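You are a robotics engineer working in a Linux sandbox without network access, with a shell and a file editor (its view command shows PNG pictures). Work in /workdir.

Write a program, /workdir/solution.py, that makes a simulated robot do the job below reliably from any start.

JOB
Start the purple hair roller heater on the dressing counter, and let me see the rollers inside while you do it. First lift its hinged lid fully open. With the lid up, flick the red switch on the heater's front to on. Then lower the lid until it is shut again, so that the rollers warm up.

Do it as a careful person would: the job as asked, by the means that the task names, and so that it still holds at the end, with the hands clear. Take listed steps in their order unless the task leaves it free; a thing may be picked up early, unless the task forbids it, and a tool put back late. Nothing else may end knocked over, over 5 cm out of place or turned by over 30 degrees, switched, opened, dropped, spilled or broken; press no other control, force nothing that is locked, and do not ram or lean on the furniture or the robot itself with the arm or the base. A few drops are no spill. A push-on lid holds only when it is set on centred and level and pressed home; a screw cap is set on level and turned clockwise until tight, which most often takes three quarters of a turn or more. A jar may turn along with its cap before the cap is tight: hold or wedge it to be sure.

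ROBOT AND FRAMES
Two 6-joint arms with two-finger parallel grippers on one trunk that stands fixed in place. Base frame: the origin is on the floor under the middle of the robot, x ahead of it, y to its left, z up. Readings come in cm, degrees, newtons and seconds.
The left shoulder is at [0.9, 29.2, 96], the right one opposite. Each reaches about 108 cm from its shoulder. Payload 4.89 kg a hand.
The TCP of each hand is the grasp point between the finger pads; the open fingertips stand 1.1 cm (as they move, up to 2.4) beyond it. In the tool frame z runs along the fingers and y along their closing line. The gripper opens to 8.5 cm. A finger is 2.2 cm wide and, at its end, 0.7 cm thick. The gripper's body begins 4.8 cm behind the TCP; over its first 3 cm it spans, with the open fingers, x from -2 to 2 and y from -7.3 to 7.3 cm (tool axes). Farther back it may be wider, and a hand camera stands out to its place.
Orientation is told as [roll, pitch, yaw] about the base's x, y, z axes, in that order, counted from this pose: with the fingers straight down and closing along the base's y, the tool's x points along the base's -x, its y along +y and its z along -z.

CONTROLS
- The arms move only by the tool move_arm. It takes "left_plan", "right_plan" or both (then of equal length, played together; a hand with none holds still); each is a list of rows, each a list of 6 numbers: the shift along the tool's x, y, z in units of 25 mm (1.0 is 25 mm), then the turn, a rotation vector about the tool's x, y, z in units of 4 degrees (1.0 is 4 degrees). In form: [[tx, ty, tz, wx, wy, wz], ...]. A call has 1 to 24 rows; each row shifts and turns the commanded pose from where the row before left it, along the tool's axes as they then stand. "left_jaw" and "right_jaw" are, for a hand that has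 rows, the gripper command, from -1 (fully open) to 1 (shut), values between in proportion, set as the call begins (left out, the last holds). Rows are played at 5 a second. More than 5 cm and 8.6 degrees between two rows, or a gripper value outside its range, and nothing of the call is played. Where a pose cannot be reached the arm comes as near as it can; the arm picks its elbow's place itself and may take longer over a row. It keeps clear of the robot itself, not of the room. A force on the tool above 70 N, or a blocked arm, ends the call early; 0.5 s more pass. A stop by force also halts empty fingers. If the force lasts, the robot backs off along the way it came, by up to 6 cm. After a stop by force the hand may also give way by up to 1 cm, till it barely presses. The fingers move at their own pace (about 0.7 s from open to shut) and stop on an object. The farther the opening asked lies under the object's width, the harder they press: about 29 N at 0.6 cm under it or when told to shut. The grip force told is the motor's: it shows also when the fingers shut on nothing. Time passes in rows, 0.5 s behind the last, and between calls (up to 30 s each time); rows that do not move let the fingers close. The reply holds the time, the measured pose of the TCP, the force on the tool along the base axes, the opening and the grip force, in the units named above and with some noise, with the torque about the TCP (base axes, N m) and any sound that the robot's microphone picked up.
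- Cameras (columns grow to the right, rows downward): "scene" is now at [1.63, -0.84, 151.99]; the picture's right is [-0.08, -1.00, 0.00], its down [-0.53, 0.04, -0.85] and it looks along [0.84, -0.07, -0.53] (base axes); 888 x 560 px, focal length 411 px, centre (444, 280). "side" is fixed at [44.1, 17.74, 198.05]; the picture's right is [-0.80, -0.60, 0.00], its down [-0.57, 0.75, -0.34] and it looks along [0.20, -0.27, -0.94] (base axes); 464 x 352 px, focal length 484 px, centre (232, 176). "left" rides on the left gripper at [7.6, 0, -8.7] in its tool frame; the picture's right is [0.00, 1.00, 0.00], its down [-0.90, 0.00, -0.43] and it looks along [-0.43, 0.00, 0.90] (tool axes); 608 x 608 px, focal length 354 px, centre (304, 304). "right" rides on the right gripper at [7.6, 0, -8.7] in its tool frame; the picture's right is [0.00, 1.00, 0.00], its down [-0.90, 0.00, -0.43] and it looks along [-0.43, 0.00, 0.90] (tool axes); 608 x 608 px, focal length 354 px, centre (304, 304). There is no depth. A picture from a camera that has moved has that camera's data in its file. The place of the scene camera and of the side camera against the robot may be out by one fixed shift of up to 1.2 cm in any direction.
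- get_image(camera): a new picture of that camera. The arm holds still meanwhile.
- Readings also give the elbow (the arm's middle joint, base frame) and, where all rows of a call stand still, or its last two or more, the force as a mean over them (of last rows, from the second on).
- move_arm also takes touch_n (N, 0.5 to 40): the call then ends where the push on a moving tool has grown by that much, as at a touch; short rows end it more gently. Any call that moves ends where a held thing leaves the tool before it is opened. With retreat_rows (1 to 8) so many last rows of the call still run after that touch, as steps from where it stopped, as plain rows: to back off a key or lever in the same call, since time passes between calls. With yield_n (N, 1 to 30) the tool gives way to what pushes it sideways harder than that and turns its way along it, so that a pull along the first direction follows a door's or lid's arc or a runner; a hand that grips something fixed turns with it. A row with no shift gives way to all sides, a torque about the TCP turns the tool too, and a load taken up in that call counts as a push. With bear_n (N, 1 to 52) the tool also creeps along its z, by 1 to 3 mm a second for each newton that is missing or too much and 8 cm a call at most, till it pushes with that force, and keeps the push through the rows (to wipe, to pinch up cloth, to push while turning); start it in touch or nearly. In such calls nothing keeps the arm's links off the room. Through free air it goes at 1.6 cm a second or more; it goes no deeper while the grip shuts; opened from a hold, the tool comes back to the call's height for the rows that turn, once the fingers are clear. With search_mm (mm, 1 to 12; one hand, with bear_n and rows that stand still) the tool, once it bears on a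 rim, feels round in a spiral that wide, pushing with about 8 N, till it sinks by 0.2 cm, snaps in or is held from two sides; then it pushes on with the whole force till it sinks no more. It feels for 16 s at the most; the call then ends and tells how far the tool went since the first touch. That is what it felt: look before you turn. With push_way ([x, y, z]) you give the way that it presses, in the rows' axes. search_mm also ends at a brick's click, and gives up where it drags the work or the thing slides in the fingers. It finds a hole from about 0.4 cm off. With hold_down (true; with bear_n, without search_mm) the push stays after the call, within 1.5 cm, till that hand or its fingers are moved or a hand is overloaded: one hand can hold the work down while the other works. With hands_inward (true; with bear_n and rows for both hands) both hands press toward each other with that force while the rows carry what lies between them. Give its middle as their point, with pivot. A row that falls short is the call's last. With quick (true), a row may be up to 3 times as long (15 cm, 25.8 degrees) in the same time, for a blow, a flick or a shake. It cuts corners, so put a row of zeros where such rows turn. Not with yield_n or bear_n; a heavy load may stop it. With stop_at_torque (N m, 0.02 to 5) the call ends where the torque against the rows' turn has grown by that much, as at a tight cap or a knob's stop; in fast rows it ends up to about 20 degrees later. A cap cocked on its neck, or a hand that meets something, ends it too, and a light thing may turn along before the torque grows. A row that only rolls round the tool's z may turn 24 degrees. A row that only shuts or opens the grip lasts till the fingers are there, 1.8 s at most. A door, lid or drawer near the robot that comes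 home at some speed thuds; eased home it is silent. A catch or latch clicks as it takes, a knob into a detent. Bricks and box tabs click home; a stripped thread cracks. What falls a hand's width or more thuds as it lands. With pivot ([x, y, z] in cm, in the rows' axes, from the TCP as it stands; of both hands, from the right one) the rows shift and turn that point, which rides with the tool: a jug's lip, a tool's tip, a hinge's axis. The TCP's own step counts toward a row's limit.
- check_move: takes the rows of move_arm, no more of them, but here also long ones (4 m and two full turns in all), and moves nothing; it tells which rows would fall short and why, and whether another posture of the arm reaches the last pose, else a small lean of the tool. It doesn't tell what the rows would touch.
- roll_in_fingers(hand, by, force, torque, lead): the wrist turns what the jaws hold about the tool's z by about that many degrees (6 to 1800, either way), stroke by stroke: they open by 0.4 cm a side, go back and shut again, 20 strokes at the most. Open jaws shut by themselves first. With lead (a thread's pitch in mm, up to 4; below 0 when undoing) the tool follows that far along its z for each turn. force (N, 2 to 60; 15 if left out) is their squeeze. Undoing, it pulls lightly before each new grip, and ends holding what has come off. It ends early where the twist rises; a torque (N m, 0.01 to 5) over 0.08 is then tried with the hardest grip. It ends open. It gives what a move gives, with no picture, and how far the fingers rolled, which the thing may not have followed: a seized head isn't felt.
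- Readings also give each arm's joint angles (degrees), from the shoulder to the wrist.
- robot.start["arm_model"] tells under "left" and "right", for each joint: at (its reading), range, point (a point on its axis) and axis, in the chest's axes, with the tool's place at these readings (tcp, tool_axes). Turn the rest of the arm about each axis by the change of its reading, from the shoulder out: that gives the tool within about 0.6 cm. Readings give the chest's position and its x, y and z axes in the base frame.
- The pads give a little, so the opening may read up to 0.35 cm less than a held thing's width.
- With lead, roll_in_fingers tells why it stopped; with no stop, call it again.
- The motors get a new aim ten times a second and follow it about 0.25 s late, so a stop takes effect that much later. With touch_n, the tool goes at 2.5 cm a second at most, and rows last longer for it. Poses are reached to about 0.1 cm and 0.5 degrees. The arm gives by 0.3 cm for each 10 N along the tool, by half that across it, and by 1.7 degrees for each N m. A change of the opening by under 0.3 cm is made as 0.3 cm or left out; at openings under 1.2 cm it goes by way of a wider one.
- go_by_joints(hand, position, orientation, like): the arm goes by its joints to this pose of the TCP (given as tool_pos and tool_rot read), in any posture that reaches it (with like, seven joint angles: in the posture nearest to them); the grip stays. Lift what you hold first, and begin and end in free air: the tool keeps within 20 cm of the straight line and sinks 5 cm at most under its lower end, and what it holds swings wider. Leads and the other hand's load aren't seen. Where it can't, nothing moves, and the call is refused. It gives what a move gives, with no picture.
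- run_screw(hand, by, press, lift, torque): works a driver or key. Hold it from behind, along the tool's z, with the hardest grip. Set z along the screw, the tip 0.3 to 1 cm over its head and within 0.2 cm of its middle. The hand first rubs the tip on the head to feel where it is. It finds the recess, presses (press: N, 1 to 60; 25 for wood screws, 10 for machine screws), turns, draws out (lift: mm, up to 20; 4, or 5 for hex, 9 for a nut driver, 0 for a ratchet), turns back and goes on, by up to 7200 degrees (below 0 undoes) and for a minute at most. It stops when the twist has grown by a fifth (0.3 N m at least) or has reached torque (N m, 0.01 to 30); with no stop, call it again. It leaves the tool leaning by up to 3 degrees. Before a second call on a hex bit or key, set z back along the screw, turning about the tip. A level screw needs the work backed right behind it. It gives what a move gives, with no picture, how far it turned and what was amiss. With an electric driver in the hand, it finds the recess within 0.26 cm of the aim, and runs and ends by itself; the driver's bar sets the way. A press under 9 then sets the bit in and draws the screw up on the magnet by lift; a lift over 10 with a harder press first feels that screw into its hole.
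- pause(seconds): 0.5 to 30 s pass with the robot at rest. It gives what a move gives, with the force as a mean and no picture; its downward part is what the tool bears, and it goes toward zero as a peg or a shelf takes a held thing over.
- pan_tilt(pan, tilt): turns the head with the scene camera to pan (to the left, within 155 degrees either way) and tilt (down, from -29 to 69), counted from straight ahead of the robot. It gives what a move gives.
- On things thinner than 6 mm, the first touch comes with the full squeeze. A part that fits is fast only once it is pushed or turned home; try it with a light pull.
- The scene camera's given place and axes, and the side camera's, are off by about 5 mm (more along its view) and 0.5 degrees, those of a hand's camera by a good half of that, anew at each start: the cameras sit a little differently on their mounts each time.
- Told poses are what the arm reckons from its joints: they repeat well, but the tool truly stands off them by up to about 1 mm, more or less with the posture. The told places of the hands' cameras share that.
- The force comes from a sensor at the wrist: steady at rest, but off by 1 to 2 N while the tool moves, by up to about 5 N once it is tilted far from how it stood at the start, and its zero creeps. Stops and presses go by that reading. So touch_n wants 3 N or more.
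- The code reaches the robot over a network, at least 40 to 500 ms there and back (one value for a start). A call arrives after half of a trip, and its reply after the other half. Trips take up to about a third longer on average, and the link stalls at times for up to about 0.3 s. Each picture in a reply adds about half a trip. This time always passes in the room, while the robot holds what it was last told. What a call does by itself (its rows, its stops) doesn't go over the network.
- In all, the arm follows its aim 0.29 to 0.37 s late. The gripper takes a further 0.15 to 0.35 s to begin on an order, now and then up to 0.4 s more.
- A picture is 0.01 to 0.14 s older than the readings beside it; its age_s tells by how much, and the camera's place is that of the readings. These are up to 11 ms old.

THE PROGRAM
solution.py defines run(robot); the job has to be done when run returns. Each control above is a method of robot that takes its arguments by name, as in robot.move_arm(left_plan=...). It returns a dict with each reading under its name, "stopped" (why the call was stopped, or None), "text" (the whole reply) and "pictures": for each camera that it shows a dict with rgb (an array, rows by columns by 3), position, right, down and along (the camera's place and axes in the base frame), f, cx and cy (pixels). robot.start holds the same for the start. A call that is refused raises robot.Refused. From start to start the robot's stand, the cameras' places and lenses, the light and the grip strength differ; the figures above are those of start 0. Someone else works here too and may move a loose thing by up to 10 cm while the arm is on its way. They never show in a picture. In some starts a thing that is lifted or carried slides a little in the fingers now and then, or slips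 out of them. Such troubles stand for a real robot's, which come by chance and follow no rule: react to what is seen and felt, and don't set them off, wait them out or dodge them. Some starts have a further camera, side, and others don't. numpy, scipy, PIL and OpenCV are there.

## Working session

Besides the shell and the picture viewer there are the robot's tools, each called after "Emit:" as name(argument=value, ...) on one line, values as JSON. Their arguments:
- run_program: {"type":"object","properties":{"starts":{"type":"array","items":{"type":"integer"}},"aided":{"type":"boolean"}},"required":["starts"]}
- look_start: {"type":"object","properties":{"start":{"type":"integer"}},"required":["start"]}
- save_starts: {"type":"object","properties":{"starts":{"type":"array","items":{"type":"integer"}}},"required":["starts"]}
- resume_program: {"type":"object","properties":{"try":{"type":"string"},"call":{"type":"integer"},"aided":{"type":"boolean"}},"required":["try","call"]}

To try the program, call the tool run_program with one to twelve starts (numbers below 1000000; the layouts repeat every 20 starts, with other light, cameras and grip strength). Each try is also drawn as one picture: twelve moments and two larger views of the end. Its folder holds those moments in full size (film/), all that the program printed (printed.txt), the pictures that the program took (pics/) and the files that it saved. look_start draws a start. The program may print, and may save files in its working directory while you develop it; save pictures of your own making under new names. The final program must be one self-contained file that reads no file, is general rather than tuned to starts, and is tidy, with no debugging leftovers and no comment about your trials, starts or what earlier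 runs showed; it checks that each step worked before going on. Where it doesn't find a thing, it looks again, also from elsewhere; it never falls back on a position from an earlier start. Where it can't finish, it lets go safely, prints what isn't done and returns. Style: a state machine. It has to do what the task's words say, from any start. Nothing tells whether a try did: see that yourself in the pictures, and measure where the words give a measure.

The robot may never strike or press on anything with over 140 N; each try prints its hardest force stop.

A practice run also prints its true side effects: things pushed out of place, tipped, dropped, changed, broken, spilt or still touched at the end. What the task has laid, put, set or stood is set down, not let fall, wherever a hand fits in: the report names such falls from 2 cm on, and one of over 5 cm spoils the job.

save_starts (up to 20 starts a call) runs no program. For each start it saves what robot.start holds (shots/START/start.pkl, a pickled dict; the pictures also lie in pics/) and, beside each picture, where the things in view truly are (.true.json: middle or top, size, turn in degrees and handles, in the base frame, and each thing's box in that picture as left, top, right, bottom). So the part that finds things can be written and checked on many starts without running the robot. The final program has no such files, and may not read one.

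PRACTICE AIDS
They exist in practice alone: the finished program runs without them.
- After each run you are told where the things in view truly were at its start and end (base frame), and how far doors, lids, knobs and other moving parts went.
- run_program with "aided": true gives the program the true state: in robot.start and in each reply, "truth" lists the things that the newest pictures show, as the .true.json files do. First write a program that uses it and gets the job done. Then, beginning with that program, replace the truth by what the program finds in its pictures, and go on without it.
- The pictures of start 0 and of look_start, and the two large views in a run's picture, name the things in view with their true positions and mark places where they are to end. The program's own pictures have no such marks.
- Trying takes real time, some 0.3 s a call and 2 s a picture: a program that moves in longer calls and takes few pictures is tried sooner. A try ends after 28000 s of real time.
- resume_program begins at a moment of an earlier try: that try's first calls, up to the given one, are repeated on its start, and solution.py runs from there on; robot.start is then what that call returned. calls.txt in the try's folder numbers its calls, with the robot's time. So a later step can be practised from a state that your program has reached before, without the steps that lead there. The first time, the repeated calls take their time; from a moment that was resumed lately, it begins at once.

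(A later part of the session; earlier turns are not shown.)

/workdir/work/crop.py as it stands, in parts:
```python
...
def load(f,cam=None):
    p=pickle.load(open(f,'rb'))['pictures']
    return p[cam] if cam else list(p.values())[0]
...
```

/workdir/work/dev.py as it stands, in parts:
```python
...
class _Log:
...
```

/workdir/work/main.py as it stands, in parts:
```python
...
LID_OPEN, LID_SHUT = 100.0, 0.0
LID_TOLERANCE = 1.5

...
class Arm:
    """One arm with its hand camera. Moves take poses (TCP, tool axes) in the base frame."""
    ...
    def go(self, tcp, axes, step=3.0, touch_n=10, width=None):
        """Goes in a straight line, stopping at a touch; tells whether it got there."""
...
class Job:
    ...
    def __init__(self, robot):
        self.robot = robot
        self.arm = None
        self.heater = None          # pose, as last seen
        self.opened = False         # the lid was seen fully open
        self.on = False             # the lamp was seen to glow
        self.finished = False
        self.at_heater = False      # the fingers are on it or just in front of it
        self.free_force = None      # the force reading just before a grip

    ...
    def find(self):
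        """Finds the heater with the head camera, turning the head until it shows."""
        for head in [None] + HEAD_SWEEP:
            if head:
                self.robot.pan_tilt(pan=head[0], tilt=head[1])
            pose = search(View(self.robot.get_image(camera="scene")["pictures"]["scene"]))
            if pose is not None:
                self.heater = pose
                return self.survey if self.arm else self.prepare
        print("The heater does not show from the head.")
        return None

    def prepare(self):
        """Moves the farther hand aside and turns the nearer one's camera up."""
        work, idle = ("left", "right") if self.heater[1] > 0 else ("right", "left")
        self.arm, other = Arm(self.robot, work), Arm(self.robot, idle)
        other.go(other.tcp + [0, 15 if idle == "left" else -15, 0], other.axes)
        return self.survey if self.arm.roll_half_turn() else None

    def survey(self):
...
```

Emit:
run_program(starts=[36,38,39,40,41], aided=true)

```text
start 36: the program ran to its end; ended at 396 s after 116 calls; force stops 0; side effects: none; picture: runs/016_start36/film.png
truly, at the start (base frame, cm): roller heater lid middle [81.4, 5.0, 102.7], turned to -0.0 degrees (shut 0.0, open 100.0); roller heater switch middle [74.1, -2.5, 94.9], turned to -12.0 degrees (shut -12.0, open 12.0); wax tin bail middle [60.0, -25.5, 96.8], turned to 90.0 degrees (shut 90.0, open 0.0)
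truly, at the end (base frame, cm): roller heater lid middle [81.4, 4.9, 102.7], turned to -0.0 degrees (shut 0.0, open 100.0); roller heater switch middle [74.1, -2.6, 95.1], turned to 12.0 degrees (shut -12.0, open 12.0); green hot roller middle [66.0, 5.0, 94.4], turned 0.0 degrees; yellow hot roller middle [66.0, 12.0, 94.4], turned -30.0 degrees; roller heater middle [83.0, 4.9, 97.2], turned -90.0 degrees; wax tin bail middle [60.0, -25.5, 96.8], turned to 90.0 degrees (shut 90.0, open 0.0)
truly, parts that move: roller heater lid turns from 0 (shut) to 100 (open) degrees: -0 at the start, -0 to 100 on the way, -0 at the end; roller heater switch turns from -12 (shut) to 12 (open) degrees: -12 at the start, -12 to 12 on the way, 12 at the end; wax tin bail turns from 90 (shut) to 0 (open) degrees: 90 at the start, 90 to 90 on the way, 90 at the end; wax warmer dial turns from 0 (shut) to 140 (open) degrees: 0 at the start, 0 to 0 on the way, 0 at the end; curlers drawer slides from 0 (shut) to 350 (open) mm: 0 at the start, 0 to 0 on the way, 0 at the end
The lid stands at 0.2 degrees.
  inject ('reach_tab', False, np.False_) [-3.48 -5.39  0.    3.57  0.  ]
The heater is not where it was; looking again.
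The lid stands at -0.1 degrees.
  slip at 50.83624667514074
The lid stands at 50.8 degrees.
The lid stands at 99.6 degrees.
  inject ('read_lamp', False, np.True_) [ 0.69 -2.31  0.   -5.74  0.  ]
The heater is not where it was; looking again.
The lid stands at 99.5 degrees.
The lamp is off.
The lamp is on.
The lid stands at 99.4 degrees.
  inject ('reach_tab', np.True_, np.True_) [-3.4  -0.5   0.   -2.19  0.  ]
The heater is not where it was; looking again.
The lid stands at 99.3 degrees.
  slip at 69.94463665169876
The lid stands at 69.9 degrees.
The lid stands at 0.2 degrees.
  inject ('read_lamp', np.True_, np.True_) [0.44 2.13 0.   7.44 0.  ]
The heater is not where it was; looking again.
The lid stands at 0.2 degrees.
The lamp is on.
Done: the lid was opened, the heater switched on and the lid shut again.

start 38: the program ran to its end; ended at 403 s after 116 calls; force stops 0; side effects: none; picture: runs/016_start38/film.png
truly, at the start (base frame, cm): roller heater lid middle [81.4, 5.0, 102.7], turned to -0.0 degrees (shut 0.0, open 100.0); roller heater switch middle [74.1, -2.5, 94.9], turned to -12.0 degrees (shut -12.0, open 12.0); wax tin bail middle [60.0, -25.5, 96.8], turned to 90.0 degrees (shut 90.0, open 0.0)
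truly, at the end (base frame, cm): roller heater lid middle [81.4, 5.0, 102.7], turned to -0.0 degrees (shut 0.0, open 100.0); roller heater switch middle [74.1, -2.5, 95.1], turned to 12.0 degrees (shut -12.0, open 12.0); green hot roller middle [66.0, 5.0, 94.4], turned 0.0 degrees; yellow hot roller middle [66.0, 12.0, 94.4], turned -30.0 degrees; roller heater middle [83.0, 5.0, 97.2], turned -90.0 degrees; wax tin bail middle [60.0, -25.5, 96.8], turned to 90.0 degrees (shut 90.0, open 0.0)
truly, parts that move: roller heater lid turns from 0 (shut) to 100 (open) degrees: -0 at the start, -0 to 99.9 on the way, -0 at the end; roller heater switch turns from -12 (shut) to 12 (open) degrees: -12 at the start, -12 to 12 on the way, 12 at the end; wax tin bail turns from 90 (shut) to 0 (open) degrees: 90 at the start, 90 to 90 on the way, 90 at the end; curlers drawer slides from 0 (shut) to 350 (open) mm: 0 at the start, 0 to 0 on the way, 0 at the end; wax warmer dial turns from 0 (shut) to 140 (open) degrees: 0 at the start, 0 to 0 on the way, 0 at the end
The lid stands at 0.6 degrees.
  inject ('reach_tab', False, np.False_) [ 2.39  1.19  0.   -1.47  0.  ]
The heater is not where it was; looking again.
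The lid stands at 0.7 degrees.
  slip at 48.739406657894165
The lid stands at 49.2 degrees.
The lid stands at 99.9 degrees.
  inject ('read_lamp', False, np.True_) [3.   2.03 0.   1.54 0.  ]
The heater is not where it was; looking again.
The lid stands at 100.0 degrees.
The lamp is off.
The lamp is on.
The lid stands at 99.9 degrees.
  inject ('reach_tab', np.True_, np.True_) [-1.59 -5.73  0.   -1.05  0.  ]
The heater is not where it was; looking again.
The lid stands at 100.0 degrees.
  slip at 31.672077869052508
The lid stands at 31.2 degrees.
The lid stands at 0.3 degrees.
  inject ('read_lamp', np.True_, np.True_) [3.   1.3  0.   4.68 0.  ]
The heater is not where it was; looking again.
The lid stands at 0.3 degrees.
The lamp is on.
Done: the lid was opened, the heater switched on and the lid shut again.

start 39: the program ran to its end; ended at 391 s after 116 calls; force stops 0; side effects: none; picture: runs/016_start39/film.png
truly, at the start (base frame, cm): roller heater lid middle [81.4, 5.0, 102.7], turned to -0.0 degrees (shut 0.0, open 100.0); roller heater switch middle [74.1, -2.5, 94.9], turned to -12.0 degrees (shut -12.0, open 12.0); wax tin bail middle [60.0, -25.5, 96.8], turned to 90.0 degrees (shut 90.0, open 0.0)
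truly, at the end (base frame, cm): roller heater lid middle [81.4, 5.0, 102.7], turned to -0.0 degrees (shut 0.0, open 100.0); roller heater switch middle [74.1, -2.5, 95.1], turned to 12.0 degrees (shut -12.0, open 12.0); green hot roller middle [66.0, 5.0, 94.4], turned 0.0 degrees; yellow hot roller middle [66.0, 12.0, 94.4], turned -30.0 degrees; roller heater middle [83.0, 5.0, 97.2], turned -90.0 degrees; wax tin bail middle [60.0, -25.5, 96.8], turned to 90.0 degrees (shut 90.0, open 0.0)
truly, parts that move: roller heater lid turns from 0 (shut) to 100 (open) degrees: -0 at the start, -0 to 100 on the way, -0 at the end; roller heater switch turns from -12 (shut) to 12 (open) degrees: -12 at the start, -12 to 12 on the way, 12 at the end; wax tin bail turns from 90 (shut) to 0 (open) degrees: 90 at the start, 90 to 90 on the way, 90 at the end; curlers drawer slides from 0 (shut) to 350 (open) mm: 0 at the start, 0 to 0 on the way, 0 at the end; wax warmer dial turns from 0 (shut) to 140 (open) degrees: 0 at the start, 0 to 0 on the way, 0 at the end
The lid stands at 0.3 degrees.
  inject ('reach_tab', False, np.False_) [ 3.    0.29  0.   -4.6   0.  ]
The heater is not where it was; looking again.
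The lid stands at 0.8 degrees.
  slip at 37.76617384292462
The lid stands at 37.9 degrees.
The lid stands at 99.7 degrees.
  inject ('read_lamp', False, np.True_) [ 2.75 -6.9   0.   -2.28  0.  ]
The heater is not where it was; looking again.
The lid stands at 99.6 degrees.
The lamp is off.
The lamp is on.
The lid stands at 99.7 degrees.
  inject ('reach_tab', np.True_, np.True_) [ 3.    3.82  0.   -7.87  0.  ]
The heater is not where it was; looking again.
The lid stands at 99.6 degrees.
  slip at 55.99986313836508
The lid stands at 56.2 degrees.
The lid stands at 0.5 degrees.
  inject ('read_lamp', np.True_, np.True_) [ 0.77  3.48  0.   -0.8   0.  ]
The heater is not where it was; looking again.
The lid stands at 0.6 degrees.
The lamp is on.
Done: the lid was opened, the heater switched on and the lid shut again.

start 40: the program ran to its end; ended at 425 s after 115 calls; force stops 0; side effects: none; picture: runs/016_start40/film.png
truly, at the start (base frame, cm): roller heater lid middle [76.4, 5.0, 102.7], turned to -0.0 degrees (shut 0.0, open 100.0); roller heater switch middle [69.1, -2.5, 94.9], turned to -12.0 degrees (shut -12.0, open 12.0); wax tin bail middle [55.0, -25.5, 96.8], turned to 90.0 degrees (shut 90.0, open 0.0)
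truly, at the end (base frame, cm): roller heater lid middle [76.4, 5.0, 102.7], turned to -0.0 degrees (shut 0.0, open 100.0); roller heater switch middle [69.1, -2.5, 95.1], turned to 12.0 degrees (shut -12.0, open 12.0); green hot roller middle [61.0, 5.0, 94.4], turned 0.0 degrees; yellow hot roller middle [61.0, 12.0, 94.4], turned -30.0 degrees; roller heater middle [78.0, 5.0, 97.2], turned -90.0 degrees; wax tin bail middle [55.0, -25.5, 96.8], turned to 90.0 degrees (shut 90.0, open 0.0)
truly, parts that move: roller heater lid turns from 0 (shut) to 100 (open) degrees: -0 at the start, -0 to 100 on the way, -0 at the end; roller heater switch turns from -12 (shut) to 12 (open) degrees: -12 at the start, -12 to 12 on the way, 12 at the end; wax tin bail turns from 90 (shut) to 0 (open) degrees: 90 at the start, 90 to 90 on the way, 90 at the end; wax warmer dial turns from 0 (shut) to 140 (open) degrees: 0 at the start, 0 to 0 on the way, 0 at the end; curlers drawer slides from 0 (shut) to 350 (open) mm: 0 at the start, 0 to 0 on the way, 0 at the end
The lid stands at 0.6 degrees.
  inject ('reach_tab', False, np.False_) [3.   0.43 0.   6.66 0.  ]
The heater is not where it was; looking again.
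The lid stands at 0.5 degrees.
  slip at 27.543003834402068
The lid stands at 27.4 degrees.
The lid stands at 100.3 degrees.
  inject ('read_lamp', False, np.True_) [3.   4.37 0.   3.35 0.  ]
The heater is not where it was; looking again.
The lid stands at 100.1 degrees.
The lamp is off.
The lamp is on.
The lid stands at 100.1 degrees.
  inject ('reach_tab', np.True_, np.True_) [3.   0.07 0.   7.47 0.  ]
The heater is not where it was; looking again.
The lid stands at 100.2 degrees.
  slip at 52.22091263680189
The lid stands at 51.6 degrees.
The lid stands at 0.6 degrees.
  inject ('read_lamp', np.True_, np.True_) [-9.25  0.45  0.    1.42  0.  ]
The heater is not where it was; looking again.
The lid stands at 0.8 degrees.
The lamp is on.
Done: the lid was opened, the heater switched on and the lid shut again.

start 41: the program ran to its end; ended at 453 s after 125 calls; force stops 0; side effects: none; picture: runs/016_start41/film.png
truly, at the start (base frame, cm): roller heater lid middle [81.4, 10.0, 102.7], turned to -0.0 degrees (shut 0.0, open 100.0); roller heater switch middle [74.1, 2.5, 94.9], turned to -12.0 degrees (shut -12.0, open 12.0); wax tin bail middle [60.0, -20.5, 96.8], turned to 90.0 degrees (shut 90.0, open 0.0)
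truly, at the end (base frame, cm): roller heater lid middle [81.4, 10.0, 102.7], turned to -0.0 degrees (shut 0.0, open 100.0); roller heater switch middle [74.1, 2.4, 95.1], turned to 12.0 degrees (shut -12.0, open 12.0); green hot roller middle [66.0, 10.0, 94.4], turned 0.0 degrees; yellow hot roller middle [66.0, 17.0, 94.4], turned -30.0 degrees; roller heater middle [83.0, 10.0, 97.2], turned -90.0 degrees; wax tin bail middle [60.0, -20.5, 96.8], turned to 90.0 degrees (shut 90.0, open 0.0)
truly, parts that move: roller heater lid turns from 0 (shut) to 100 (open) degrees: -0 at the start, -0 to 100 on the way, -0 at the end; roller heater switch turns from -12 (shut) to 12 (open) degrees: -12 at the start, -12 to 12 on the way, 12 at the end; wax tin bail turns from 90 (shut) to 0 (open) degrees: 90 at the start, 90 to 90 on the way, 90 at the end; curlers drawer slides from 0 (shut) to 350 (open) mm: 0 at the start, 0 to 0 on the way, 0 at the end; wax warmer dial turns from 0 (shut) to 140 (open) degrees: 0 at the start, 0 to 0 on the way, 0 at the end
The lid stands at 0.2 degrees.
  inject ('reach_tab', False, np.False_) [ 3.    0.35  0.   -8.98  0.  ]
The lid stands at 0.1 degrees.
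  slip at 29.23174166502298
The lid stands at 29.2 degrees.
The lid stands at 99.5 degrees.
  inject ('read_lamp', False, np.True_) [ 3.    0.2   0.   -9.42  0.  ]
The heater is not where it was; looking again.
The lid stands at 98.2 degrees.
  inject ('reach_tab', False, np.True_) [-9.3  -1.43  0.   -8.3   0.  ]
The heater is not where it was; looking again.
The lid stands at 99.4 degrees.
The lamp is off.
The lamp is on.
The lid stands at 99.6 degrees.
  inject ('reach_tab', np.True_, np.True_) [0.33 4.32 0.   4.78 0.  ]
The heater is not where it was; looking again.
The lid stands at 99.5 degrees.
  slip at 56.57558217748549
The lid stands at 56.5 degrees.
The lid stands at 0.2 degrees.
  inject ('read_lamp', np.True_, np.True_) [2.31 2.75 0.   1.97 0.  ]
The heater is not where it was; looking again.
The lid stands at 0.4 degrees.
The lamp is on.
Done: the lid was opened, the heater switched on and the lid shut again.
```

```bash
cd /workdir; sed 's/  */ /g; s/\[ /[/g; s/ \]/]/g' runs/016_start41/log.txt | head -16 | cut -c1-260; grep -o 'j7 -[0-9]*' runs/016_start41/log.txt | sort | uniq -c | tail -8; python3 - <<'E'
import pickle
d=pickle.load(open('/workdir/shots/0/start.pkl','rb'))
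for h in('left','right'): print(h,d['arm_model'][h]['range'],d['arm_model'][h]['at'])
E
```

```text
1 find get_image T[91.6 10. 103.8 -0. -0.] sw-12.0 tiltNone err 
2 prepare t9 [36.57 -27.85 133.11] F [0.1 0.5 0.5] Ty 0.03 w 8.51 0.1 j7 1 T[91.6 10. 103.8 -0. -0.] sw-12.0 tiltNone err[0.29 0.35 0.36 -0.21 -0.65]
3 prepare t11 [35.31 16.1 138.44] F [0.2 -0.3 -0.5] Ty 0.04 w 8.51 0.0 j7 -159 T[91.6 10. 103.8 -0. -0.] sw-12.0 tiltNone err[0.29 0.35 0.36 -0.21 -0.65]
4 survey/survey t23 [59.29 10.52 129.03] F [-1.3 -0.3 -2.3] Ty -0.39 w 8.51 0.0 j7 -163 T[91.6 10. 103.8 -0. -0.] sw-12.0 tilt0 err[0.29 0.35 0.36 -0.21 -0.65]
5 survey/survey get_image T[91.6 10. 103.8 -0. -0.] sw-12.0 tilt0 err[0.29 0.35 0.36 -0.21 -0.65] 
6 reach_tab t35 [68.39 13.93 106.05] F [-1.2 -0.2 -2.9] Ty -0.47 w 6.51 0.0 j7 -175 T[91.6 10. 103.8 -0. -0.] sw-12.0 tilt0 err[3.13 0.22 -0.06 -9.01 0.24]
7 survey/survey t46 [62.54 15.2 128.56] F [-0.9 0. -3.] Ty -0.43 w 8.51 0.1 j7 -175 T[91.6 10. 103.8 -0. -0.] sw-12.0 tilt0 err[3.13 0.22 -0.06 -9.01 0.24]
8 survey/survey get_image T[91.6 10. 103.8 -0. -0.] sw-12.0 tilt0 err[3.13 0.22 -0.06 -9.01 0.24] 
9 reach_tab t58 [65.36 10.09 105.12] F [-1.3 0.1 -2.4] Ty -0.41 w 6.51 0.0 j7 -168 T[91.6 10. 103.8 -0. -0.] sw-12.0 tilt0 err[0.07 -0.14 -0.03 0.04 0.07]
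10 reach_tab/track get_image T[91.6 10. 103.8 -0. -0.] sw-12.0 tilt0 err[0.07 -0.14 -0.03 0.04 0.07] 
11 reach_tab t62 [69.52 9.99 102.34] F [-1.1 -0.6 -2.7] Ty -0.44 w 6.51 0.1 j7 -167 T[91.6 10. 103.8 -0. -0.] sw-12.0 tilt0 err[0.06 -0.05 0.04 -0.01 -0.16]
12 reach_tab/track get_image T[91.6 10. 103.8 -0. -0.] sw-12.0 tilt0 err[0.06 -0.05 0.04 -0.01 -0.16] 
13 reach_tab t66 [71.92 9.98 100.6] F [-1.3 0. -2.7] Ty -0.46 w 6.51 0.0 j7 -168 T[91.6 10. 103.8 -0. -0.] sw-12.0 tilt0 err[0.04 -0.03 0.02 0.05 -0.15]
14 grip t68 [71.92 10.01 100.61] F [-1.4 0.3 -2.9] Ty -0.43 w 4.0 18.9 j7 -168 T[91.6 10. 103.8 -0. -0.] sw-12.0 tilt0 err[0.04 -0.03 0.02 0.05 -0.15]
15 swing/swing t70 [71.5 10.02 103.17] F [-1.2 -0.1 -4.7] Ty -0.45 w 4.0 18.8 j7 -168 T[91.6 10. 103.8 -0. 7.9] sw-12.0 tilt0 err[0.04 -0.03 0.02 0.05 -8.05]
16 swing/swing t72 [71.44 10. 105.83] F [-1.4 0. -4.] Ty -0.43 w 4.0 18.6 j7 -167 T[91.6 10. 103.8 -0. 16.1] sw-12.0 tilt0 err[0.04 -0.03 0.02 0.05 -16.25]
      2 j7 -165
      5 j7 -166
     29 j7 -167
     18 j7 -168
     11 j7 -169
      1 j7 -174
      3 j7 -175
      2 j7 -176
left [[-170.0, 170.0], [-95.0, 112.0], [0.0, 0.0], [2.0, 164.0], [-66.0, 273.0], [-170.0, 170.0], [-175.0, 175.0]] [21.44, -7.88, 0.0, 64.14, 56.33, 89.98, 21.82]
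right [[-170.0, 170.0], [-95.0, 112.0], [0.0, 0.0], [2.0, 164.0], [-66.0, 273.0], [-170.0, 170.0], [-175.0, 175.0]] [22.99, -8.16, 0.0, 68.78, 60.61, 90.0, 22.99]
```

```bash
cd /workdir; sed -i 's/^LID_TOLERANCE = 1.5/LID_TOLERANCE = 2.0/' work/main.py; cat > work/e11.py <<'E'

class Job(Job):
    def prepare(self):
        y = self.heater[1]; self.heater[1] = -1
        nxt = super().prepare(); self.heater[1] = y
        return nxt
_search = search; _n = [0]
def search(view):
    _n[0] += 1
    r = _search(view)
    if _n[0] <= 2 or 5 <= _n[0] <= 9:
        print('  blind', _n[0], r); return None
    return r
def run(robot):
    log = _Log(robot); log.job = Job(log); log.job.run()
E
cat work/main.py work/dev.py work/e11.py > solution.py
```

```text
(no output)
```

Emit:
run_program(starts=[43,44], aided=true)

```text
start 43: the program ran to its end; ended at 292 s after 91 calls; force stops 0; side effects: none; picture: runs/017_start43/film.png
truly, at the start (base frame, cm): roller heater lid middle [76.4, 5.0, 102.7], turned to -0.0 degrees (shut 0.0, open 100.0); roller heater switch middle [69.1, -2.5, 94.9], turned to -12.0 degrees (shut -12.0, open 12.0); wax tin bail middle [55.0, -25.5, 96.8], turned to 90.0 degrees (shut 90.0, open 0.0)
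truly, at the end (base frame, cm): roller heater lid middle [76.4, 5.0, 102.7], turned to -0.0 degrees (shut 0.0, open 100.0); roller heater switch middle [69.1, -2.5, 95.1], turned to 12.0 degrees (shut -12.0, open 12.0); green hot roller middle [61.0, 5.0, 94.4], turned 0.0 degrees; yellow hot roller middle [61.0, 12.0, 94.4], turned -30.0 degrees; roller heater middle [78.0, 5.0, 97.2], turned -90.0 degrees; wax tin bail middle [55.0, -25.5, 96.8], turned to 90.0 degrees (shut 90.0, open 0.0)
truly, parts that move: roller heater lid turns from 0 (shut) to 100 (open) degrees: -0 at the start, -0 to 100 on the way, -0 at the end; roller heater switch turns from -12 (shut) to 12 (open) degrees: -12 at the start, -12 to 12 on the way, 12 at the end; wax tin bail turns from 90 (shut) to 0 (open) degrees: 90 at the start, 90 to 90 on the way, 90 at the end; wax warmer dial turns from 0 (shut) to 140 (open) degrees: 0 at the start, 0 to 0 on the way, 0 at the end; curlers drawer slides from 0 (shut) to 350 (open) mm: 0 at the start, 0 to 0 on the way, 0 at the end
  blind 1 [ 86.26   4.64 103.63  -0.01  -0.6 ]
  blind 2 [ 86.2    4.68 103.59  -0.03  -0.37]
The lid stands at 0.2 degrees.
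  blind 5 [ 86.52   4.93 103.9   -0.41  99.89]
  blind 6 [ 86.53   4.92 103.89  -0.41  99.88]
  blind 7 [ 86.58   4.95 103.83  -0.25  99.9 ]
  blind 8 [ 86.47   4.93 103.83  -0.51  99.94]
  blind 9 [ 86.51   4.91 103.92  -0.29  99.8 ]
The lid stands at 99.9 degrees.
The lamp is off.
The lamp is on.
The lid stands at 99.9 degrees.
The lid stands at 0.2 degrees.
The lamp is on.
Done: the lid was opened, the heater switched on and the lid shut again.

start 44: the program ran to its end; ended at 712 s after 207 calls; force stops 0; side effects: none; picture: runs/017_start44/film.png
truly, at the start (base frame, cm): roller heater lid middle [81.4, 10.0, 102.7], turned to -0.0 degrees (shut 0.0, open 100.0); roller heater switch middle [74.1, 2.5, 94.9], turned to -12.0 degrees (shut -12.0, open 12.0); wax tin bail middle [60.0, -20.5, 96.8], turned to 90.0 degrees (shut 90.0, open 0.0)
truly, at the end (base frame, cm): roller heater lid middle [90.7, 10.0, 114.0], turned to 90.9 degrees (shut 0.0, open 100.0); roller heater switch middle [74.1, 2.5, 94.9], turned to -12.0 degrees (shut -12.0, open 12.0); blue hot roller middle [84.0, 10.0, 99.1], turned -60.0 degrees; pink hot roller middle [84.0, 17.0, 99.1], turned -90.0 degrees; roller heater middle [83.0, 10.0, 97.2], turned -90.0 degrees; green hot roller middle [66.0, 10.0, 94.4], turned 0.0 degrees; wax warmer plug middle [105.3, -8.0, 108.6], turned -90.0 degrees; yellow hot roller middle [66.0, 17.0, 94.4], turned -30.0 degrees; roller heater plug middle [105.3, -8.0, 103.4], turned -90.0 degrees; roller heater cord middle [97.4, -5.6, 95.1]; wax warmer cord middle [97.2, -9.9, 96.9]
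truly, parts that move: roller heater lid turns from 0 (shut) to 100 (open) degrees: -0 at the start, -0 to 91 on the way, 90.9 at the end; roller heater switch turns from -12 (shut) to 12 (open) degrees: -12 at the start, -12 to -12 on the way, -12 at the end; wax tin bail turns from 90 (shut) to 0 (open) degrees: 90 at the start, 90 to 90 on the way, 90 at the end; wax warmer dial turns from 0 (shut) to 140 (open) degrees: 0 at the start, 0 to 0 on the way, 0 at the end; curlers drawer slides from 0 (shut) to 350 (open) mm: 0 at the start, 0 to 0 on the way, 0 at the end
  blind 1 [ 91.95  10.73 103.61  -0.2   -0.81]
  blind 2 [ 92.    10.77 103.5   -0.01  -0.42]
The lid stands at 0.3 degrees.
  blind 5 [ 91.49   9.89 103.71  -0.35  90.82]
  blind 6 [ 91.49   9.89 103.68  -0.33  90.97]
  blind 7 [ 91.57   9.87 103.65  -0.27  90.79]
  blind 8 [ 91.46   9.9  103.64  -0.47  90.9 ]
  blind 9 [ 91.46   9.85 103.74  -0.31  90.81]
The lid stands at 90.9 degrees.
The lid stands at 90.9 degrees.
The lid stands at 90.8 degrees.
The lid stands at 90.8 degrees.
The lid stands at 90.8 degrees.
The lid stands at 90.8 degrees.
The lid stands at 90.9 degrees.
The lid stands at 90.8 degrees.
The lid stands at 90.9 degrees.
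The lid stands at 90.8 degrees.
The lid stands at 90.9 degrees.
The lid stands at 90.9 degrees.
The lid stands at 90.9 degrees.
The lid stands at 90.9 degrees.
The lid stands at 90.9 degrees.
The lid stands at 90.7 degrees.
The lid stands at 90.9 degrees.
The lid stands at 90.9 degrees.
Giving up: too many attempts at 'survey'.
Not done: opening the lid fully, switching on, shutting the lid.
```

```bash
cd /workdir; python3 - <<'E'
s=open('work/main.py').read()
def rep(a,b):
    global s
    assert s.count(a)==1,(s.count(a),a)
    s=s.replace(a,b)
rep('''        self.arm = None
        self.heater = None          # pose, as last seen
''','''        self.arms = {side: Arm(robot, side) for side in ("left", "right")}
        self.arm = None             # the one that does the work
        self.heater = None          # pose, as last seen
        self.hands_raised = False
''')
rep('''        print("The heater does not show from the head.")
        return None
''','''        print("The heater does not show from the head.")
        return None if self.hands_raised else self.raise_hands

    def raise_hands(self):
        """Lifts the hands out of the head's line of sight."""
        for arm in self.arms.values():
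            arm.go(arm.tcp + [0, 0, 10], arm.axes)
        self.hands_raised = True
        return self.find
''')
rep("self.arm, other = Arm(self.robot, work), Arm(self.robot, idle)","self.arm, other = self.arms[work], self.arms[idle]")
open('work/main.py','w').write(s)
E
cat work/t4.py
cat > work/e12.py <<'E'

_search = search; _n = [0]
def search(view):
    _n[0] += 1
    r = _search(view)
    if _n[0] <= 8:
        print('  blind', _n[0], r); return None
    return r
def run(robot):
    log = _Log(robot); log.job = Job(log); log.job.run()
E
cat work/main.py work/dev.py work/e12.py > solution.py
```

```text
import sys,time,pickle,json,numpy as np
sys.path.insert(0,'/workdir/work')
import main as M
from vis0 import rec
np.set_printoptions(precision=2,suppress=True,linewidth=170)
for s in range(20):
    d=pickle.load(open(f'/workdir/shots/{s}/start.pkl','rb'))
    T=json.load(open(f'/workdir/shots/{s}/pics/000_scene.true.json'))
    T=T if isinstance(T,list) else T.get('things',T)
    l=[t for t in T if t['name']=='roller heater lid'][0]
    t0=time.time(); v=M.View(d['pictures']['scene']); p=M.search(v); dt=time.time()-t0
    if p is None: print(s,None); continue
    face=M.place(p,M.ROCKER-[.93,0,0])
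    print(s,p-np.r_[l['pivot'],0,0],'share %.2f'%M.fit_outline(v,p)[1],'red %.2f'%v.around(v.red,face,1.2).mean(),'%.1fs'%dt,len(M.purple_blobs(v)))
```

Emit:
run_program(starts=[45], aided=true)

```text
start 45: the program ran to its end; ended at 296 s after 92 calls; force stops 0; side effects: none; picture: runs/018_start45/film.png
truly, at the start (base frame, cm): roller heater lid middle [81.4, 5.0, 102.7], turned to -0.0 degrees (shut 0.0, open 100.0); roller heater switch middle [74.1, -2.5, 94.9], turned to -12.0 degrees (shut -12.0, open 12.0)
truly, at the end (base frame, cm): roller heater lid middle [81.4, 5.0, 102.7], turned to -0.0 degrees (shut 0.0, open 100.0); roller heater switch middle [74.1, -2.5, 95.1], turned to 12.0 degrees (shut -12.0, open 12.0); green hot roller middle [66.0, 5.0, 94.4], turned 0.0 degrees; yellow hot roller middle [66.0, 12.0, 94.4], turned -30.0 degrees; roller heater middle [83.0, 5.0, 97.2], turned -90.0 degrees; wax tin bail middle [60.0, -25.5, 96.8], turned to 90.0 degrees (shut 90.0, open 0.0)
truly, parts that move: roller heater lid turns from 0 (shut) to 100 (open) degrees: -0 at the start, -0 to 100 on the way, -0 at the end; roller heater switch turns from -12 (shut) to 12 (open) degrees: -12 at the start, -12 to 12 on the way, 12 at the end; wax tin bail turns from 90 (shut) to 0 (open) degrees: 90 at the start, 90 to 90 on the way, 90 at the end; wax warmer dial turns from 0 (shut) to 140 (open) degrees: 0 at the start, 0 to 0 on the way, 0 at the end; curlers drawer slides from 0 (shut) to 350 (open) mm: 0 at the start, 0 to 0 on the way, 0 at the end
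  blind 1 [ 91.05   5.33 104.15  -0.13  -1.05]
  blind 2 [ 90.94   5.22 104.22  -0.3   -1.36]
  blind 3 [ 90.96   5.25 103.86  -0.31  -0.49]
  blind 4 [ 91.06   5.21 104.27  -0.09  -0.69]
  blind 5 [ 90.93   5.37 104.19  -0.21  -1.57]
  blind 6 [ 90.84   5.04 104.32  -0.44  -1.21]
  blind 7 None
  blind 8 None
The heater does not show from the head.
The lid stands at 0.3 degrees.
The lid stands at 99.3 degrees.
The lamp is off.
The lamp is on.
The lid stands at 99.4 degrees.
The lid stands at 0.3 degrees.
The lamp is on.
Done: the lid was opened, the heater switched on and the lid shut again.
```

Emit:
save_starts(starts=[500,501,502,503,504,505,506,507,508,509,510,511,512,513,514,515,516,517,518,519])

```text
shots/500: start.pkl, pics/000_scene.true.json, pics/000_right.true.json, pics/000_left.true.json, pics/000_side.true.json
shots/501: start.pkl, pics/000_scene.true.json, pics/000_right.true.json, pics/000_left.true.json, pics/000_side.true.json
shots/502: start.pkl, pics/000_scene.true.json, pics/000_right.true.json, pics/000_left.true.json, pics/000_side.true.json
shots/503: start.pkl, pics/000_scene.true.json, pics/000_right.true.json, pics/000_left.true.json, pics/000_side.true.json
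shots/504: start.pkl, pics/000_scene.true.json, pics/000_right.true.json, pics/000_left.true.json, pics/000_side.true.json
shots/505: start.pkl, pics/000_scene.true.json, pics/000_right.true.json, pics/000_left.true.json, pics/000_side.true.json
shots/506: start.pkl, pics/000_scene.true.json, pics/000_right.true.json, pics/000_left.true.json, pics/000_side.true.json
shots/507: start.pkl, pics/000_scene.true.json, pics/000_right.true.json, pics/000_left.true.json, pics/000_side.true.json
shots/508: start.pkl, pics/000_scene.true.json, pics/000_right.true.json, pics/000_left.true.json, pics/000_side.true.json
shots/509: start.pkl, pics/000_scene.true.json, pics/000_right.true.json, pics/000_left.true.json, pics/000_side.true.json
shots/510: start.pkl, pics/000_scene.true.json, pics/000_right.true.json, pics/000_left.true.json, pics/000_side.true.json
shots/511: start.pkl, pics/000_scene.true.json, pics/000_right.true.json, pics/000_left.true.json, pics/000_side.true.json
shots/512: start.pkl, pics/000_scene.true.json, pics/000_right.true.json, pics/000_left.true.json, pics/000_side.true.json
shots/513: start.pkl, pics/000_scene.true.json, pics/000_right.true.json, pics/000_left.true.json, pics/000_side.true.json
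shots/514: start.pkl, pics/000_scene.true.json, pics/000_right.true.json, pics/000_left.true.json, pics/000_side.true.json
shots/515: start.pkl, pics/000_scene.true.json, pics/000_right.true.json, pics/000_left.true.json, pics/000_side.true.json
shots/516: start.pkl, pics/000_scene.true.json, pics/000_right.true.json, pics/000_left.true.json, pics/000_side.true.json
shots/517: start.pkl, pics/000_scene.true.json, pics/000_right.true.json, pics/000_left.true.json, pics/000_side.true.json
shots/518: start.pkl, pics/000_scene.true.json, pics/000_right.true.json, pics/000_left.true.json, pics/000_side.true.json
shots/519: start.pkl, pics/000_scene.true.json, pics/000_right.true.json, pics/000_left.true.json, pics/000_side.true.json
```

Emit:
save_starts(starts=[520,521,522,523,524,525,526,527,528,529,530,531,532,533,534,535,536,537,538,539])

```text
shots/520: start.pkl, pics/000_scene.true.json, pics/000_right.true.json, pics/000_left.true.json, pics/000_side.true.json
shots/521: start.pkl, pics/000_scene.true.json, pics/000_right.true.json, pics/000_left.true.json, pics/000_side.true.json
shots/522: start.pkl, pics/000_scene.true.json, pics/000_right.true.json, pics/000_left.true.json, pics/000_side.true.json
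shots/523: start.pkl, pics/000_scene.true.json, pics/000_right.true.json, pics/000_left.true.json, pics/000_side.true.json
shots/524: start.pkl, pics/000_scene.true.json, pics/000_right.true.json, pics/000_left.true.json, pics/000_side.true.json
shots/525: start.pkl, pics/000_scene.true.json, pics/000_right.true.json, pics/000_left.true.json, pics/000_side.true.json
shots/526: start.pkl, pics/000_scene.true.json, pics/000_right.true.json, pics/000_left.true.json, pics/000_side.true.json
shots/527: start.pkl, pics/000_scene.true.json, pics/000_right.true.json, pics/000_left.true.json, pics/000_side.true.json
shots/528: start.pkl, pics/000_scene.true.json, pics/000_right.true.json, pics/000_left.true.json, pics/000_side.true.json
shots/529: start.pkl, pics/000_scene.true.json, pics/000_right.true.json, pics/000_left.true.json, pics/000_side.true.json
shots/530: start.pkl, pics/000_scene.true.json, pics/000_right.true.json, pics/000_left.true.json, pics/000_side.true.json
shots/531: start.pkl, pics/000_scene.true.json, pics/000_right.true.json, pics/000_left.true.json, pics/000_side.true.json
shots/532: start.pkl, pics/000_scene.true.json, pics/000_right.true.json, pics/000_left.true.json, pics/000_side.true.json
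shots/533: start.pkl, pics/000_scene.true.json, pics/000_right.true.json, pics/000_left.true.json, pics/000_side.true.json
shots/534: start.pkl, pics/000_scene.true.json, pics/000_right.true.json, pics/000_left.true.json, pics/000_side.true.json
shots/535: start.pkl, pics/000_scene.true.json, pics/000_right.true.json, pics/000_left.true.json, pics/000_side.true.json
shots/536: start.pkl, pics/000_scene.true.json, pics/000_right.true.json, pics/000_left.true.json, pics/000_side.true.json
shots/537: start.pkl, pics/000_scene.true.json, pics/000_right.true.json, pics/000_left.true.json, pics/000_side.true.json
shots/538: start.pkl, pics/000_scene.true.json, pics/000_right.true.json, pics/000_left.true.json, pics/000_side.true.json
shots/539: start.pkl, pics/000_scene.true.json, pics/000_right.true.json, pics/000_left.true.json, pics/000_side.true.json
```

```bash
cd /workdir; sed 's/range(20)/range(500,540)/' work/t4.py > work/t4b.py; python3 work/t4b.py; cp work/main.py solution.py; python3 -m pyflakes solution.py 2>&1 | head; awk 'length>115' solution.py
```

```text
500 [-0.24  0.43 -0.6  -0.3  -0.18] share 0.99 red 0.33 1.3s 1
501 [ 0.27 -0.41  1.19 -0.34 -1.15] share 0.96 red 0.33 1.0s 1
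502 [ 0.21 -0.59 -1.64 -0.17 -0.47] share 0.97 red 0.45 1.2s 1
503 [ 0.79 -0.32  1.36 -0.23 -2.1 ] share 0.93 red 0.46 1.1s 1
504 [-1.83 -0.59  0.35 -0.27 -0.41] share 0.97 red 0.39 1.2s 1
505 [-1.56  0.72  0.39  0.16 -0.48] share 0.97 red 0.42 1.4s 1
506 [ 1.17  0.14 -0.94  0.16 -0.24] share 0.96 red 0.45 1.2s 1
507 [ 0.34 -0.03 -0.79  0.27  0.5 ] share 0.97 red 0.43 1.2s 1
508 [-1.5  -0.35 -0.71 -0.55 -0.57] share 0.96 red 0.51 1.3s 1
509 [ 0.78  1.29 -0.04 -0.2  -0.63] share 0.96 red 0.50 1.2s 1
510 [-0.69  0.65 -0.23 -0.03 -0.42] share 0.95 red 0.49 1.2s 1
511 [-0.01 -0.19 -1.02 -0.18 -0.53] share 0.96 red 0.48 1.3s 1
512 [ 0.86  0.45  0.28 -0.16 -0.97] share 0.95 red 0.49 1.3s 1
513 [ 0.15 -0.48  0.4  -0.84 -0.98] share 0.96 red 0.59 1.2s 1
514 [ 0.53  0.54 -0.2  -0.11 -1.09] share 0.97 red 0.35 1.1s 1
515 [-0.79  1.28  0.79  0.31 -1.09] share 0.97 red 0.43 1.2s 1
516 [-0.37 -0.04  0.43 -0.71 -0.89] share 0.97 red 0.40 1.2s 1
517 [ 1.19 -0.21 -0.   -0.05 -0.37] share 0.97 red 0.51 1.1s 1
518 [ 0.35 -0.89 -0.88 -0.57 -0.3 ] share 0.93 red 0.19 1.2s 1
519 [-0.35 -1.75  0.4  -0.74 -0.86] share 0.95 red 0.58 1.4s 1
520 [-0.22 -0.5   0.42  0.03 -0.74] share 0.97 red 0.56 1.4s 1
521 [ 0.1   0.72 -0.94  0.18 -0.25] share 0.98 red 0.32 1.1s 1
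522 [ 0.11 -0.69  0.25 -0.3  -0.9 ] share 0.94 red 0.52 1.2s 1
523 [-0.88 -1.29  0.26 -0.45 -0.76] share 0.95 red 0.53 1.2s 1
524 [-0.34  0.62 -0.53  0.09 -0.04] share 0.99 red 0.52 1.3s 1
525 [-0.52  0.63  0.6   0.17 -1.06] share 0.93 red 0.48 1.2s 1
526 [ 0.52  0.32  0.91 -0.16 -1.08] share 0.92 red 0.51 1.0s 1
527 [-0.83  1.33  0.85  0.04 -0.68] share 0.95 red 0.39 1.1s 1
528 [-0.79  0.88  0.6  -0.42 -1.01] share 0.97 red 0.50 1.4s 1
529 [ 0.53 -1.46  0.58 -0.41 -0.9 ] share 0.97 red 0.47 1.3s 1
530 [-0.41  0.39 -0.1  -0.24 -0.44] share 0.99 red 0.59 1.2s 1
531 [ 0.22 -0.27 -0.08 -0.19 -0.48] share 1.00 red 0.36 1.3s 1
532 [-1.12  1.19  0.4  -0.22 -1.05] share 0.99 red 0.39 1.3s 1
533 [ 0.15 -0.62 -0.09 -0.5  -0.78] share 0.97 red 0.31 1.2s 1
534 [ 0.27 -0.87 -0.02  0.01 -0.61] share 0.98 red 0.49 1.2s 1
535 [ 0.35 -0.22 -0.36  0.14 -0.66] share 1.00 red 0.39 1.2s 1
536 [-1.57 -0.24  0.77 -0.5  -0.68] share 0.97 red 0.56 1.4s 1
537 [ 0.8  -0.09 -0.99 -0.09 -0.49] share 0.97 red 0.38 1.3s 1
538 [-0.37 -0.06 -0.19 -0.14 -0.81] share 1.00 red 0.28 1.2s 1
539 [-0.03 -0.76  0.74 -0.67 -1.67] share 0.95 red 0.49 1.3s 1
python3.13: No module named pyflakes
            steps = (("opening the lid fully", self.opened), ("switching on", self.on), ("shutting the lid", False))
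```

```bash
cd /workdir; python3 - <<'E'
s=open('work/main.py').read()
a='''            steps = (("opening the lid fully", self.opened), ("switching on", self.on), ("shutting the lid", False))
            print("Not done: " + ", ".join(step for step, done in steps if not done) + ".")
'''
b='''            steps = {"opening the lid fully": self.opened, "switching on": self.on, "shutting the lid": False}
            print("Not done: " + ", ".join(step for step, done in steps.items() if not done) + ".")
'''
assert a in s
open('work/main.py','w').write(s.replace(a,b))
E
cp work/main.py solution.py; python3 -c "import solution"
```

```text
(no output)
```

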